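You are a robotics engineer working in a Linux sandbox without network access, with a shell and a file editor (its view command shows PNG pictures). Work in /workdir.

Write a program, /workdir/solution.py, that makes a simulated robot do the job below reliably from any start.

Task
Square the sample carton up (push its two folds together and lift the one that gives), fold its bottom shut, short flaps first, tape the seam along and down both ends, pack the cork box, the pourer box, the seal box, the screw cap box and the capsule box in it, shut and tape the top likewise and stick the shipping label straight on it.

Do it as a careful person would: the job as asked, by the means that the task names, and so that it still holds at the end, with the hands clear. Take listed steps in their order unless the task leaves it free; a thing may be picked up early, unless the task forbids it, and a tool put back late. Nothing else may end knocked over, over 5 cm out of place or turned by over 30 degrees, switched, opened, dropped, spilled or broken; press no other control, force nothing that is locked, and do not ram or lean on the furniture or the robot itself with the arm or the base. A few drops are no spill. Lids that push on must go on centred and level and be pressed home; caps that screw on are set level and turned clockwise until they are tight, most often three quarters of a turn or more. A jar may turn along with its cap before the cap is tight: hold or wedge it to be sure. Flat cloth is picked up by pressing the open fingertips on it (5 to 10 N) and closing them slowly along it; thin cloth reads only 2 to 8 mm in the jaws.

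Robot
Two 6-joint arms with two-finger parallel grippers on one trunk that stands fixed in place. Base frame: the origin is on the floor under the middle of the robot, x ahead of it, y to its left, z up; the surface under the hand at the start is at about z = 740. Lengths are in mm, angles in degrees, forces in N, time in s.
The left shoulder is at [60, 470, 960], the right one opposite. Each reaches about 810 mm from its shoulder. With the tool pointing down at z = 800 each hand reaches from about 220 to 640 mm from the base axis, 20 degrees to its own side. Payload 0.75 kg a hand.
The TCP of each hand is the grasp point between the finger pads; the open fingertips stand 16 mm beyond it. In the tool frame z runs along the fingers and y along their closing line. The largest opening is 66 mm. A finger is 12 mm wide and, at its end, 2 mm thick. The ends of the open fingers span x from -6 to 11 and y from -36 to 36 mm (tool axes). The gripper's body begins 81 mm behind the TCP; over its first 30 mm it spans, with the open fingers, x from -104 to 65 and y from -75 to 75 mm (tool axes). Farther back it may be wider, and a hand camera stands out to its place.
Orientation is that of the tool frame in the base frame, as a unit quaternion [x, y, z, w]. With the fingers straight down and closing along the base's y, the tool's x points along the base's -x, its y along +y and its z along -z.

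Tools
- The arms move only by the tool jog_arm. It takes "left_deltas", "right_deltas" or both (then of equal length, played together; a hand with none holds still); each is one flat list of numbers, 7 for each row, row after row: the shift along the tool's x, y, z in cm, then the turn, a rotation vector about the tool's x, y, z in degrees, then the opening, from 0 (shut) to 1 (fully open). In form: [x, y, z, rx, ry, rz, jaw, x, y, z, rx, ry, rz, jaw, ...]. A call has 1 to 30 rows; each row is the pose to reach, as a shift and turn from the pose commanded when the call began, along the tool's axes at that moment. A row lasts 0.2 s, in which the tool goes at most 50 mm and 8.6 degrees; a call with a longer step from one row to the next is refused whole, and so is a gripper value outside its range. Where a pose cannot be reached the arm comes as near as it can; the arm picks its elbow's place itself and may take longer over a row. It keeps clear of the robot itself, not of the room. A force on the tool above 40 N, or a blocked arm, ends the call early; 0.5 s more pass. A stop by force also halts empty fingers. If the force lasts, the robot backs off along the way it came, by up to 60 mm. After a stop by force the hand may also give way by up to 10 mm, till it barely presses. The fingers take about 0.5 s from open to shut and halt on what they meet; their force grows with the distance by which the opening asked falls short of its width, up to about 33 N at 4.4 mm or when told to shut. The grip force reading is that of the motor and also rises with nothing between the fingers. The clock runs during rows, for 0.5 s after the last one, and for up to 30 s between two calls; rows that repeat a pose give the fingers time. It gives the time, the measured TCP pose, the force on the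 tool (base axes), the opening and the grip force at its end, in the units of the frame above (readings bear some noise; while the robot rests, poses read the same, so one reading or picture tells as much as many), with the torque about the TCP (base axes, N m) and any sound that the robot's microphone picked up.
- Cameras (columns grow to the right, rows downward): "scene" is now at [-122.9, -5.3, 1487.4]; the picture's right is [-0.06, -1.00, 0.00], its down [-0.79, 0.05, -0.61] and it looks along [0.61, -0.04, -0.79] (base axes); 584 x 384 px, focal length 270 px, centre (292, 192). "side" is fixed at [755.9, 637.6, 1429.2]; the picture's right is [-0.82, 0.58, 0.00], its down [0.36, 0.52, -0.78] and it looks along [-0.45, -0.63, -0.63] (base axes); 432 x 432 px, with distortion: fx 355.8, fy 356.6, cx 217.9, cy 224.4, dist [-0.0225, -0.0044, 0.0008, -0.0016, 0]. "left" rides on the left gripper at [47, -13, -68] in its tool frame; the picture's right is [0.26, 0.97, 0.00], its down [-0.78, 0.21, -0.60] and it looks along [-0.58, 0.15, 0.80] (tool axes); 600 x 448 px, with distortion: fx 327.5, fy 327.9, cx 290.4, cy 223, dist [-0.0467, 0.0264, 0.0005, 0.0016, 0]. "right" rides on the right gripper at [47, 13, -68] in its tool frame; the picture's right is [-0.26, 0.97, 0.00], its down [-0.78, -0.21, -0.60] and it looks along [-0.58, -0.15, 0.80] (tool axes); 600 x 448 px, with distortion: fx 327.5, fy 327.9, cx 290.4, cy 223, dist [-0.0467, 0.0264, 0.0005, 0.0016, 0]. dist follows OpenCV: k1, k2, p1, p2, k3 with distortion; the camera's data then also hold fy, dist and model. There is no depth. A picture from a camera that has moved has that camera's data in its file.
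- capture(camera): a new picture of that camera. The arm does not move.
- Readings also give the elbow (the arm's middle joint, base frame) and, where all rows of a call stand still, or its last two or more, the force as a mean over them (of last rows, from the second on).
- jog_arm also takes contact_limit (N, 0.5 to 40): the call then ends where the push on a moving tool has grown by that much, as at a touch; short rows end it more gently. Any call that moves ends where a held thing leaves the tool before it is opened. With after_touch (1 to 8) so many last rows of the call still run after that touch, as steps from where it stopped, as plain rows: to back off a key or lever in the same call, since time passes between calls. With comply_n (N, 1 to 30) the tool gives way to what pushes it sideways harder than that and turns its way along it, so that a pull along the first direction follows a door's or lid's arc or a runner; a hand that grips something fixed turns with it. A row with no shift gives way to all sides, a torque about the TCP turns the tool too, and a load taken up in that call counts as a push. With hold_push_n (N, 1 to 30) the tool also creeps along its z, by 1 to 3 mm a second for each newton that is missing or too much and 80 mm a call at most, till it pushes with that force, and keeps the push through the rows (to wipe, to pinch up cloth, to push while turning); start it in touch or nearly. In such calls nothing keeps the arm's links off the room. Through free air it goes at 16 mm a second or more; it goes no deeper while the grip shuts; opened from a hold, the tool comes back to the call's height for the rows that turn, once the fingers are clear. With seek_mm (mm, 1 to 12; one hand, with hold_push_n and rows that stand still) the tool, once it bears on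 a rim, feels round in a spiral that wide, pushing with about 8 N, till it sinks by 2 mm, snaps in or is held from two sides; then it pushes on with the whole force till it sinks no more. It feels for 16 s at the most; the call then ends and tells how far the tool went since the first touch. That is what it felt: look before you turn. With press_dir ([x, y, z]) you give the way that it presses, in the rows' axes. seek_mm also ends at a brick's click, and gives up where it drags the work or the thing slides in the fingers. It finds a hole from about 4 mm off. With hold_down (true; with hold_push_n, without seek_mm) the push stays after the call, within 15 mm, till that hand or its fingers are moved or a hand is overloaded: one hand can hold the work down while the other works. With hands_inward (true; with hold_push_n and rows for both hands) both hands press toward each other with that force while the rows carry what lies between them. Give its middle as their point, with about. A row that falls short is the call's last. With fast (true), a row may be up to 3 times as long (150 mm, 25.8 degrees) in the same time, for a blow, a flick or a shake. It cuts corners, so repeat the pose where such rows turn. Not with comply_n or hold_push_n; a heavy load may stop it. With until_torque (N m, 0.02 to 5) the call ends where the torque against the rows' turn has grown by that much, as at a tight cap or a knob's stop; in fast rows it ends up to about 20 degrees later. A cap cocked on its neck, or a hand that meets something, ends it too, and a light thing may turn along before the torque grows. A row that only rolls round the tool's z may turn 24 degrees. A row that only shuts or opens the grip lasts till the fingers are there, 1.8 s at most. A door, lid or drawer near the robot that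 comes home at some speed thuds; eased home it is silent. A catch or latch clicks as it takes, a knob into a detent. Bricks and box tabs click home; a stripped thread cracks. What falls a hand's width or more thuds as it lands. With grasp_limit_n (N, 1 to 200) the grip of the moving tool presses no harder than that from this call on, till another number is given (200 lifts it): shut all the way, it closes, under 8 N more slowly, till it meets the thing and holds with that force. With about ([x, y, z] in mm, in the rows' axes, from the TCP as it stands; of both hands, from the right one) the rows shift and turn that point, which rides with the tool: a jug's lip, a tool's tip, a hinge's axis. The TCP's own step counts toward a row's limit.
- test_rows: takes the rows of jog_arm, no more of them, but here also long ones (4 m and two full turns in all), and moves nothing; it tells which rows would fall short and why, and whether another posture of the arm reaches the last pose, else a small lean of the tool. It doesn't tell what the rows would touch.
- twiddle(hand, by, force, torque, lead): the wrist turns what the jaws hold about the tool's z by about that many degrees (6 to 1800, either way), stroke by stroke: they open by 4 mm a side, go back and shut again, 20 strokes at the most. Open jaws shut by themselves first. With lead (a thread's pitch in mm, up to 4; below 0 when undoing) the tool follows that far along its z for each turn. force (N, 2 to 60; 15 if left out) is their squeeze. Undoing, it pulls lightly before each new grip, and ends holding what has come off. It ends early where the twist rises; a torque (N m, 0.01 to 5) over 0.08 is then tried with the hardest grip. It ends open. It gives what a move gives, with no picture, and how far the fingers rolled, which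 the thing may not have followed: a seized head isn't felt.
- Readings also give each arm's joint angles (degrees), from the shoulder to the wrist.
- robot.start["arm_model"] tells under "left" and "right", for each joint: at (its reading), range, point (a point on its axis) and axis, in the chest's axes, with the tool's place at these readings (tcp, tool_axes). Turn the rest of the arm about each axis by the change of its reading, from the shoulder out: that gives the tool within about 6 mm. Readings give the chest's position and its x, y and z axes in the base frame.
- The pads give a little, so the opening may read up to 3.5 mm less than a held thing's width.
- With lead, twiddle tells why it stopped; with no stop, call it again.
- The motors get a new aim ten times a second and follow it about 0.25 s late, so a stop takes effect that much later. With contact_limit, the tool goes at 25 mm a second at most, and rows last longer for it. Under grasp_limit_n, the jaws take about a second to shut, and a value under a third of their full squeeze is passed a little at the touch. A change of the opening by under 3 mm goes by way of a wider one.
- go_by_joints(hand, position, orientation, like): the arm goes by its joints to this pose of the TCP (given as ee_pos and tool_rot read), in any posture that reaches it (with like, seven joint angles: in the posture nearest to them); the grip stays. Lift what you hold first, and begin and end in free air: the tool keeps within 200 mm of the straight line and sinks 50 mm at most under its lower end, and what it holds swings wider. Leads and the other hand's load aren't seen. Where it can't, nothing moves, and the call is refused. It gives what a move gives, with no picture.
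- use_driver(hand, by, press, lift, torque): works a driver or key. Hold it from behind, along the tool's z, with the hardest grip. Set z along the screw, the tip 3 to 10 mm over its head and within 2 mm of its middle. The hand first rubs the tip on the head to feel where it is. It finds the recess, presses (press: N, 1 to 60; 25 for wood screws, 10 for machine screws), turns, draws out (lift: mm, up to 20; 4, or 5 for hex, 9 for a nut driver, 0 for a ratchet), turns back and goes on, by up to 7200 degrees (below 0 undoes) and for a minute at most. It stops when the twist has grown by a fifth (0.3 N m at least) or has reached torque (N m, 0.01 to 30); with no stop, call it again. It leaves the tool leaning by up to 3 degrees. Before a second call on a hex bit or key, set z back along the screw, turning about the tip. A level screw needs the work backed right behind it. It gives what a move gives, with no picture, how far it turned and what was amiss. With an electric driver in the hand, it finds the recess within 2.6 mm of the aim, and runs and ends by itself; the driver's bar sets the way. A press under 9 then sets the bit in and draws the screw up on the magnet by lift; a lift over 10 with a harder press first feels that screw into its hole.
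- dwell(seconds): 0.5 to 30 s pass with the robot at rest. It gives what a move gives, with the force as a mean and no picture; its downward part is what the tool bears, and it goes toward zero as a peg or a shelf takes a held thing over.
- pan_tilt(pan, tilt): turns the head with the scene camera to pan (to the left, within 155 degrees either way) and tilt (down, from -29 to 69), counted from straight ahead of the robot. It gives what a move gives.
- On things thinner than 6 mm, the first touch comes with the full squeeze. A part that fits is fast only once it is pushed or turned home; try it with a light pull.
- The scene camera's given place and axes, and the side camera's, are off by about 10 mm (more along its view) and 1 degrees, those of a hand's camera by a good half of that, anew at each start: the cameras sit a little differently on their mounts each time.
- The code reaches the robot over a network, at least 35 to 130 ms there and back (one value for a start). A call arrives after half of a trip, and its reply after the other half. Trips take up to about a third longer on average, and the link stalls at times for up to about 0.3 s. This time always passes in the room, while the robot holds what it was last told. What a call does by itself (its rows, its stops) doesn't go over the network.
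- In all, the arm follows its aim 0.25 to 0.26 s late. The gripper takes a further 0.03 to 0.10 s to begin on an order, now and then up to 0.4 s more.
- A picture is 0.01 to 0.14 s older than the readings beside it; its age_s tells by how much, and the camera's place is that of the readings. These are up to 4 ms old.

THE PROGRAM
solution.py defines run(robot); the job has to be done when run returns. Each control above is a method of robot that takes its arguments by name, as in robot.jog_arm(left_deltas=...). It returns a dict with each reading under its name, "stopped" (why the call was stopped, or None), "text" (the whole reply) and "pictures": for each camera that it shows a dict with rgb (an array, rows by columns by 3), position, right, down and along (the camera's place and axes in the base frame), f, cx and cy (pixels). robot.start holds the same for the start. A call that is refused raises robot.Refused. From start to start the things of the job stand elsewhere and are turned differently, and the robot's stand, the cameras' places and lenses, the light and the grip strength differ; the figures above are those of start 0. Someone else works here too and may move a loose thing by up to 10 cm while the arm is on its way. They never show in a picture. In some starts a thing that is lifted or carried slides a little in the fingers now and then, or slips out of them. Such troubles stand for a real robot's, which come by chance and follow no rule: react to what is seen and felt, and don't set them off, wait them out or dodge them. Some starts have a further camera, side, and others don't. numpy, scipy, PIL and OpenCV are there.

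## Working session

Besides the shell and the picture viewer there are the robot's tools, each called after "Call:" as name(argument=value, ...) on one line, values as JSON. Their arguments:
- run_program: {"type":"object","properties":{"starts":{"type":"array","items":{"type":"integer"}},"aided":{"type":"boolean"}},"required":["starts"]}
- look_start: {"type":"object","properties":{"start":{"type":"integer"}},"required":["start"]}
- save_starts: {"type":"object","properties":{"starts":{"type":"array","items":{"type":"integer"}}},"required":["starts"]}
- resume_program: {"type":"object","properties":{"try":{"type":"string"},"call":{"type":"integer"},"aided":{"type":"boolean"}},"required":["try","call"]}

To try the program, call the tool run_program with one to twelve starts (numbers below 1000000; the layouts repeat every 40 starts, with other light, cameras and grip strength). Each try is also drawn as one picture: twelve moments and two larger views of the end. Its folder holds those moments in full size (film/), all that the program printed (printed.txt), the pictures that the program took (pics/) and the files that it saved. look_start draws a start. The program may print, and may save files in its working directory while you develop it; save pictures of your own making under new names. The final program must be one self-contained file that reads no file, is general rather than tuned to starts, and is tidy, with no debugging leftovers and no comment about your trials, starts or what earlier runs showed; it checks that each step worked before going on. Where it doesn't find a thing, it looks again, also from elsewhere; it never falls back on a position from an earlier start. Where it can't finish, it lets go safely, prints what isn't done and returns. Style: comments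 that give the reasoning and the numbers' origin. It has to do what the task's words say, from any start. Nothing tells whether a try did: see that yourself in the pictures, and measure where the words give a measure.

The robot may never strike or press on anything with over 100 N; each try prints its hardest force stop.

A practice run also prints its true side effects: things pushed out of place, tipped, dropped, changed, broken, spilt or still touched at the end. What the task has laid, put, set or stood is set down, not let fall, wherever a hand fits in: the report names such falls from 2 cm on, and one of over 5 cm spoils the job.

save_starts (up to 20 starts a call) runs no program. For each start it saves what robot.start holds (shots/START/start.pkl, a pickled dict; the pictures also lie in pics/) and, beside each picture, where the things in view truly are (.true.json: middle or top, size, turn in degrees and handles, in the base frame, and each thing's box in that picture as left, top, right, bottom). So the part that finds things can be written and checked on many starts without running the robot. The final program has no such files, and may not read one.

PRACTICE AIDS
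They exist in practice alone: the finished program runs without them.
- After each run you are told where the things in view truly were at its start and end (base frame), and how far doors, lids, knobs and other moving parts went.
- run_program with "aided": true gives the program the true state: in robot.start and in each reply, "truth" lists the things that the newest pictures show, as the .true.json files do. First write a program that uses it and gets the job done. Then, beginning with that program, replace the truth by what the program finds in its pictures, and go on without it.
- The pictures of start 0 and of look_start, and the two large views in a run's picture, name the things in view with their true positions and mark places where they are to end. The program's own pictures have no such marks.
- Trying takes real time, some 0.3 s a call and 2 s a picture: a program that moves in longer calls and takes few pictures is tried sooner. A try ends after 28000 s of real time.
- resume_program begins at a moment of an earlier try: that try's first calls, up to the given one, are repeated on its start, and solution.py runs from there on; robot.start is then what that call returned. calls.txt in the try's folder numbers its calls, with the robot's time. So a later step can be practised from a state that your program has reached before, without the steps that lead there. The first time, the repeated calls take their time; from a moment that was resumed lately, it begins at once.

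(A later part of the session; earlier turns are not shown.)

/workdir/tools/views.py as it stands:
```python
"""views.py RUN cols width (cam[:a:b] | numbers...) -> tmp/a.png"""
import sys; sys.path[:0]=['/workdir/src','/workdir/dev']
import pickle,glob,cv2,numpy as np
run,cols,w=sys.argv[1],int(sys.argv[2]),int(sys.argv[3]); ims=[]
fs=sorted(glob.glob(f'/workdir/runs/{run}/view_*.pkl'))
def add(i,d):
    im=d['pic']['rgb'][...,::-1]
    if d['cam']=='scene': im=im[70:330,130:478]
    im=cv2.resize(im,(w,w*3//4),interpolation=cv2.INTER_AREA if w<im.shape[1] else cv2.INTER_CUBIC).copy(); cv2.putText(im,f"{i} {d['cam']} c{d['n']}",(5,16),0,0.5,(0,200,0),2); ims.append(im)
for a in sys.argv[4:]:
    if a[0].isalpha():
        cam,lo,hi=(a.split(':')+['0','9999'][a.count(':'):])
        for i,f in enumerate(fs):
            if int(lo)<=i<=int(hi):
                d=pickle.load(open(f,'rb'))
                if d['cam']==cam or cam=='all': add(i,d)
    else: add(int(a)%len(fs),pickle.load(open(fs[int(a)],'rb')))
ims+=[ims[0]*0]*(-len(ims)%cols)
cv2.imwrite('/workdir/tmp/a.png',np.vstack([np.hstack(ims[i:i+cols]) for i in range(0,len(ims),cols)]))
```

```bash
cd /workdir; cat runs/083_start10/ck.txt; tail -22 runs/083_start10/log.txt | cut -c1-170; python tools/views.py 083_start10 3 533 30 31 32 110 111 112
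```

```text
083_start10_s8 call 312 t 496.8
083_start10_s9 call 341 t 549.9
083_start10_s10 call 415 t 703.9
083_start10_s11 call 431 t 728.8
083_start10_s12 call 464 t 778.2
083_start10_s13 call 534 t 889.8
534 ===== 14 label t 889.8 cpu 27
534 v112 take the label (-30, 90, 22) -3.6
Traceback (most recent call last):
  File "/workdir/dev/dbg4.py", line 38, in stages
    try: getattr(A,name)()
         ~~~~~~~~~~~~~~~^^
  File "/workdir/src/job.py", line 110, in label
    self.stick_label(self.take_label())
                     ~~~~~~~~~~~~~~~^^
  File "/workdir/src/label.py", line 27, in take_label
    take = self.approach(plan, {h: 0.35}, frame, lambda views: self.follow("label", h, views))[h]
           ~~~~~~~~~~~~~^^^^^^^^^^^^^^^^^^^^^^^^^^^^^^^^^^^^^^^^^^^^^^^^^^^^^^^^^^^^^^^^^^^^^^
  File "/workdir/src/carry.py", line 52, in approach
    ways, before = plan(), frame()
                   ~~~~^^
  File "/workdir/src/label.py", line 24, in plan
    style[h] = self.choose("take the label", options, lambda o, floor: min(self.rate(h, way, shape, room, floor) for way in self.label_ways(frame(), *o)), 7)
               ~~~~~~~~~~~^^^^^^^^^^^^^^^^^^^^^^^^^^^^^^^^^^^^^^^^^^^^^^^^^^^^^^^^^^^^^^^^^^^^^^^^^^^^^^^^^^^^^^^^^^^^^^^^^^^^^^^^^^^^^^^^^^^^^^^^^^^^^^^^^^^
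  File "/workdir/src/plan.py", line 74, in choose
    raise Stuck(f"there is no way to {what}")
arms.Stuck: there is no way to take the label
```

View /workdir/tmp/a.png

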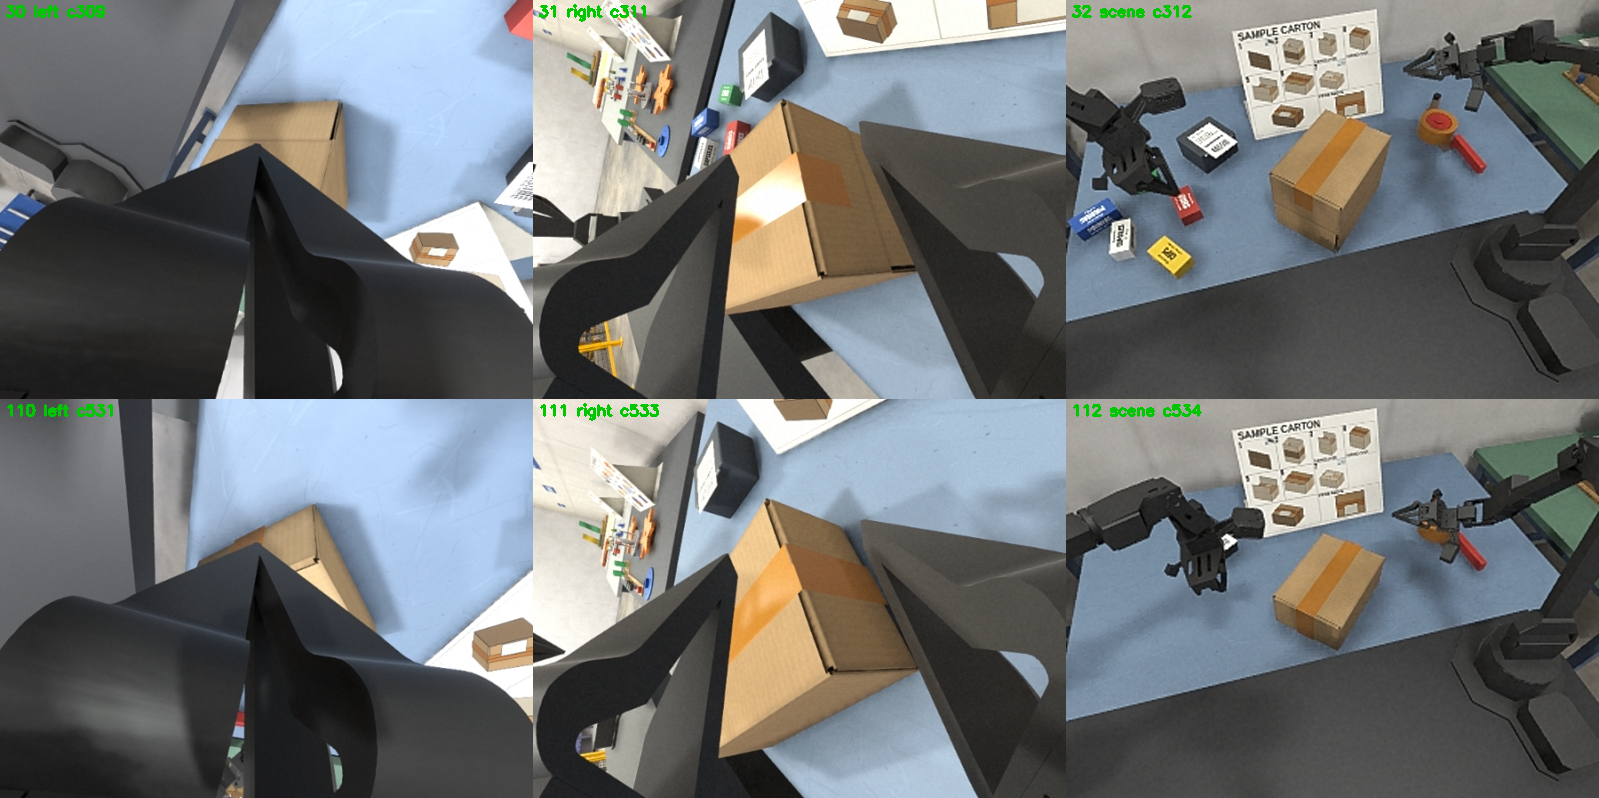

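```bash
cd /workdir && wc -l src/*.py && cat src/label.py && cat src/job.py
```

```text
   149 src/arms.py
    97 src/body.py
   102 src/carry.py
   116 src/flaps.py
   132 src/handle.py
   111 src/job.py
   119 src/kin.py
    52 src/label.py
   232 src/look.py
   163 src/pack.py
   133 src/plan.py
    56 src/shapes.py
   210 src/sight.py
   200 src/square.py
  1872 total
from handle import *

LABEL_V = 43.0
PINCH = 13.0

def pinch(frame, x, z, pitch, skew, roll):
    """Jaws above and below the label's near edge. They tip about its short axis only, so it bends but doesn't twist."""
    return frame @ pose([x, 0, z], ry(np.radians(pitch))) @ tip_at([0, 0, 0], aimed(skew, 0, roll))

class Labeller(Taper):
    def label_ways(self, L, skew, roll, pitch):
        edge, spot = PINCH - LABEL[0] / 2, self.carton.T @ pose([0, LABEL_V, 0])
        at = pinch(L, edge, 0, pitch, skew, roll)
        take = [shifted(at, -35 * L[:3, 0]), at] + [pinch(L, edge - z / 3, z, pitch, skew, roll) for z in (30, 110)]
        lay = [pinch(spot, u, z, p, skew, roll) for u, z, p in ((-30, 85, 16), (-30, 52, 16), (-36, 38, 19), (-41, 22, 25), (-43, 11, 29), (-75, 11, 29), (-95, 50, 29))]
        return take, lay

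    def take_label(self):
        h, frame, style = "left", lambda: on_table(self.where["label"], 75), {}

        def plan():
            room, shape = self.room(), hand_points(23, 20)
            options = [(skew, roll, pitch) for skew in (0, -15, -30, 15, -45, -55) for pitch in (16, 22, 28) for roll in (90, -90)]
            style[h] = self.choose("take the label", options, lambda o, floor: min(self.rate(h, way, shape, room, floor) for way in self.label_ways(frame(), *o)), 7)
            return {h: self.label_ways(frame(), *style[h])[0]}

        take = self.approach(plan, {h: 0.35}, frame, lambda views: self.follow("label", h, views))[h]
        self.lead("the way to the label", left=take[:2], step=10)
        self.settle(h)
        self.grip(left=0.0)
        self.lead("the label", left=take[2:], step=10)
        return self.label_ways(frame(), *style[h])[1]

    def stick_label(self, lay):
        C = self.carton
        self.go("left", lay[0])
        self.settle("left")
        self.lead("the label", left=lay[1:5], step=6)
        self.watch("laid")
        tip = lambda u, z, azimuth, pitch, roll: tip_at(C.at(u, LABEL_V, z), aimed(C.yaw + azimuth, pitch, roll))
        options = [(azimuth, pitch, roll) for azimuth in (160, 135, 110) for pitch in (55, 45) for roll in (0, 180)]
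        style = self.choose("press the label", options, lambda o, floor: min(self.ease("right", [tip(-47, 0, *o)]), self.rate(
            "right", [tip(40, 25, *o)], hand_points(33), self.room(), floor, self.goal["left"])))
        press = lambda u: [Stop(tip(u, 12, *style), FREE), tip(u, 5, *style), Stop(push=-6 * UP)]
        self.go("right", tip(42, 35, *style), jaw=0.5)
        self.settle("right", tol=1.5)
        self.lead("the label", right=press(42), step=8)
        self.lead("the label", left=[Stop(jaw=0.15), *lay[5:]], step=8)
        self.go("left", REST["left"])
        for u in (26, 9, -9, -28, -47):
            self.lead("the label", right=[Stop(push=FREE), shifted(self.want("right"), 8 * UP)] + press(u), step=12)
        self.lead("the label", right=[Stop(push=FREE), shifted(self.want("right"), 50 * UP)], step=15)
from label import *

def near(x, y, yaw, xs, ys, yaws):
    """Places around this one, the nearest first."""
    steps = sorted(product(xs, ys, yaws), key=lambda d: np.hypot(d[0], d[1]) + 3 * abs(d[2]))
    return [np.add([x, y, yaw], d) for d in steps]

def low_points(poses, opening):
    P = np.vstack([apply(T, hand_points(opening)) for T in poses])
    return P[P[:, 2] < TABLE + 55]

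def swept(C, carry, step, margin=0):
    shell = apply(inv(middle(C)), skin([(T, np.add(size, 2 * margin)) for T, size in C.blocks()], step))
    return np.vstack([apply(M, shell) for M in carry.frames])

class Job(Labeller):
    def fixtures(self):
        return Blocks([block for name in ("gun", "label", "leaflet") for block in self.things[name]])

    def rate_taping(self, x, floor):
        C, room = Carton(*x, BOTTOM_UP), self.room(["flat carton", "carton", "gun", *BOXES])
        value = min(self.fixtures().distance(skin(C.blocks(), 40)) - 15, self.inside_table(C.at(-LENGTH / 2, 0, 0)) + 15)
        gun, upright = np.vstack([hand_points(22), apply(inv(GUN_HUNG), skin(GUN, 40))]), Carton(*x, UPRIGHT)
        ways = [[gun_over(D, *stop[:3]) @ GUN_HUNG for stage in tape_way(45, -58) for stop in stage.stops] for D in (C, upright)]
        checks = [lambda way=way: self.rate("right", way, gun, room, floor) + 6 for way in ways] + [lambda: self.rate("left", poses_of(pressing_way(C)), hand_points(66), room, floor)]
        return least(value, floor, checks + [lambda h=h: self.best_flap_style(upright, h, 1, room)[0] for h in HANDS])

    def rate_carries(self, carries, value, floor):
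        room = self.room(["flat carton", "carton", *BOXES])
        checks = [lambda c=c: self.fixtures().distance(swept(*c, 40)) - 10 for c in carries]
        return least(value, floor, checks + [lambda c=c, h=h: best_of(*self.carry_options(h, *c, room))[0] for c in carries for h in HANDS])

    def to_taping(self, C):
        return shifting(C, self.taping.x, self.taping.y, self.taping.yaw)

    def rate_folding(self, x, floor):
        C, room = Carton(*x, BOTTOM_UP, SPRUNG), self.room(["flat carton", "carton", *BOXES])
        value = least(self.inside_table(C.at(0, -WIDTH / 2, 0)), floor, [lambda h=h: self.best_flap_style(C, h, -1, room)[0] for h in HANDS])
        return self.rate_carries([(C, self.to_taping(C))], value, floor)

    def packing_carries(self, x):
        taped, packing = self.folding.folded(90, 90, 90, 90), Carton(*x, UPRIGHT)
        return [(taped, overturning(taped, packing)), (packing, self.to_taping(packing))]

    def rate_packing(self, x, floor):
        return self.rate_carries(self.packing_carries(x), self.inside_table(Carton(*x, UPRIGHT).at(0, -40, 0)), floor)

    def lay_out(self):
        """Choose where the carton is taped, folded and packed, and gather the points near the table that it and the left hand will pass."""
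        self.taping = Carton(*self.choose("tape the carton", near(370, -190, -47, range(-15, 76, 15), range(-20, 81, 20), range(-10, 11, 5)), self.rate_taping, 10), BOTTOM_UP)
        self.folding = Carton(*self.choose("fold the carton", near(360, -130, -90, range(-30, 61, 15), range(-30, 31, 15), (-5, 0, 5)), self.rate_folding, 10), BOTTOM_UP)
        x = self.choose("pack the carton", near(345, -45, -75, range(-30, 46, 15), range(-30, 31, 15), (-8, 0, 8)), self.rate_packing, 8)
        self.packing, room, points = Carton(*x, UPRIGHT), self.room(["flat carton", *BOXES]), []
        for C, carry in [(self.folding, self.to_taping(self.folding)), *self.packing_carries(x)]:
            P, style = swept(C, carry, 25, 15), best_of(*self.carry_options("left", C, carry, room))[1]
            points += [P[P[:, 2] < TABLE + 50], low_points(poses_of(carry_way("left", carry, *style)), 66)]
        self.later = np.vstack(points)

    def make_room(self):
        x, reserve = self.flat_place()
        for _ in range(4):
            now, room = self.where["flat carton"], self.room(["flat carton", *BOXES])
            if travel(now, x) < 4 or self.rate_flat(now, -99) > max(reserve - 5, 0):
                x = now
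            F, footprints = on_table(x), [skin(bulk("flat carton", y), 25) for y in np.linspace(now, x, 5)]
            ways = [(fold_way(F, "left", self.best_fold(F, "left", room)[1]), 0), (poses_of(raise_way(F, self.folding, "left", self.best_raise(F, "left", room)[1])), 66)]
            self.keep_out = np.vstack([self.later, *footprints, *(low_points(*way) for way in ways)])
            self.clear()
            if x is now:
                return
            self.drag(x)

    def close_bottom(self):
        self.keep_out = self.later
        self.tuck()
        self.fold_flaps()
        self.unhand(*SPRUNG)

    def close_top(self):
        self.fold_flaps()
        self.unhand(*SPRUNG)

    def shift(self):
        self.carry(self.to_taping)

    def seal(self):
        for _ in range(3):
            self.press_shut()
            self.follow_carton([self.peek("right", self.carton.at(60, 0, -30), (260, 400)), self.view("scene")])
            self.take_gun()
            self.tape()
            self.put_gun_back()
            self.unhand(90, 90, 90, 90)
            bare = self.bare_stretches()
            if not bare:
                return
        raise Stuck("the tape does not take on the " + " and the ".join(bare))

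    def turn_over(self):
        self.clear()
        self.carry(lambda C: shifting(C, self.folding.x, self.folding.y, self.folding.yaw))
        self.carry(lambda C: overturning(C, self.packing))

    def fill(self):
        self.park("right")
        for name in BOXES:
            self.pack(name)

    def label(self):
        self.stick_label(self.take_label())
        self.park()
```

```bash
cd /workdir && cat dev/dbg4.py
```

```text
"""stage runner with checkpoints and truth logging"""
import sys; sys.path[:0]=['/workdir/src','/workdir/dev']
import os; os.environ['OMP_NUM_THREADS']=os.environ['OPENBLAS_NUM_THREADS']='1'
from dbg3 import *
from job import *
import traceback
cv2.setNumThreads(1)
STAGES=['survey','lay_out','make_room','open_up','stand_up','close_bottom','shift','nothing','seal','turn_over','fill','shift','close_top','seal','label']
def truth_line(truth):
    try:
        C,F,th=true_carton(truth)
        return f"c{F[:3,3].round().astype(int).tolist()} yaw {C.yaw:.1f} tilt {np.degrees(np.arccos(min(1,abs(F[2,1])))):.1f} th {th:.1f} {np.round(C.flaps).astype(int).tolist()}"
    except Exception as e: return 'no truth'
class L(Logged,Job):
    watching=()
    def watch(s,tag):
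        line=' '.join(f"{h[0]}F{force_at(s,h).round().astype(int).tolist()}{(apply(s.tcp(h),s.point[h])-apply(s.want(h),s.point[h])).round().astype(int).tolist()}".replace(' ','') for h in HANDS)
        if s.stage_name in s.watching or 'all' in s.watching:
            s.view('scene'); line+=' '+truth_line(s.truth)+s.true_roller()
        log(s.calls,'  watch',tag,line)
    def nothing(s): pass
    def true_roller(s):
        g=[t for t in s.truth or [] if 'gun' in t['name']]
        if not g or not len(s.held['right']): return ''
        c,hd=np.array(g[0]['centre']),np.array(g[0]['handles'][0]); G=s.tcp('right')@inv(s.gun)
        R=Rot.align_vectors([unit(c-hd),G[:3,1]],[unit([92.,-18,0]),[0,1,0]],weights=[100,1])[0].as_matrix()
        return f" roller {apply(inv(s.carton.T),c-R@[-141.5,-52,0]).round().astype(int).tolist()} op {s.opening('right')}"
    def fit_carton(s,views,*a):
        f=Job.fit_carton(s,views,*a)
        if s.truth: log(s.calls,'   true',truth_line(s.truth))
        return f
def stages(robot,first=0,last=99,ck=None,cls=L,watching=(),todo=None):
    A=load(cls,robot,ck) if ck else cls(robot)
    A.watching=watching
    for i,name in enumerate(STAGES):
        if not first<=i<=last: continue
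        A.stage_name=name; log(A.calls,'=====',i,name,'t',A.last['t'],'cpu',round(time.process_time()))
        try: getattr(A,name)()
        except Exception as e:
            log(traceback.format_exc()); print('FAILED',name,repr(e)); break
        save(A,f's{i}')
    return A
```

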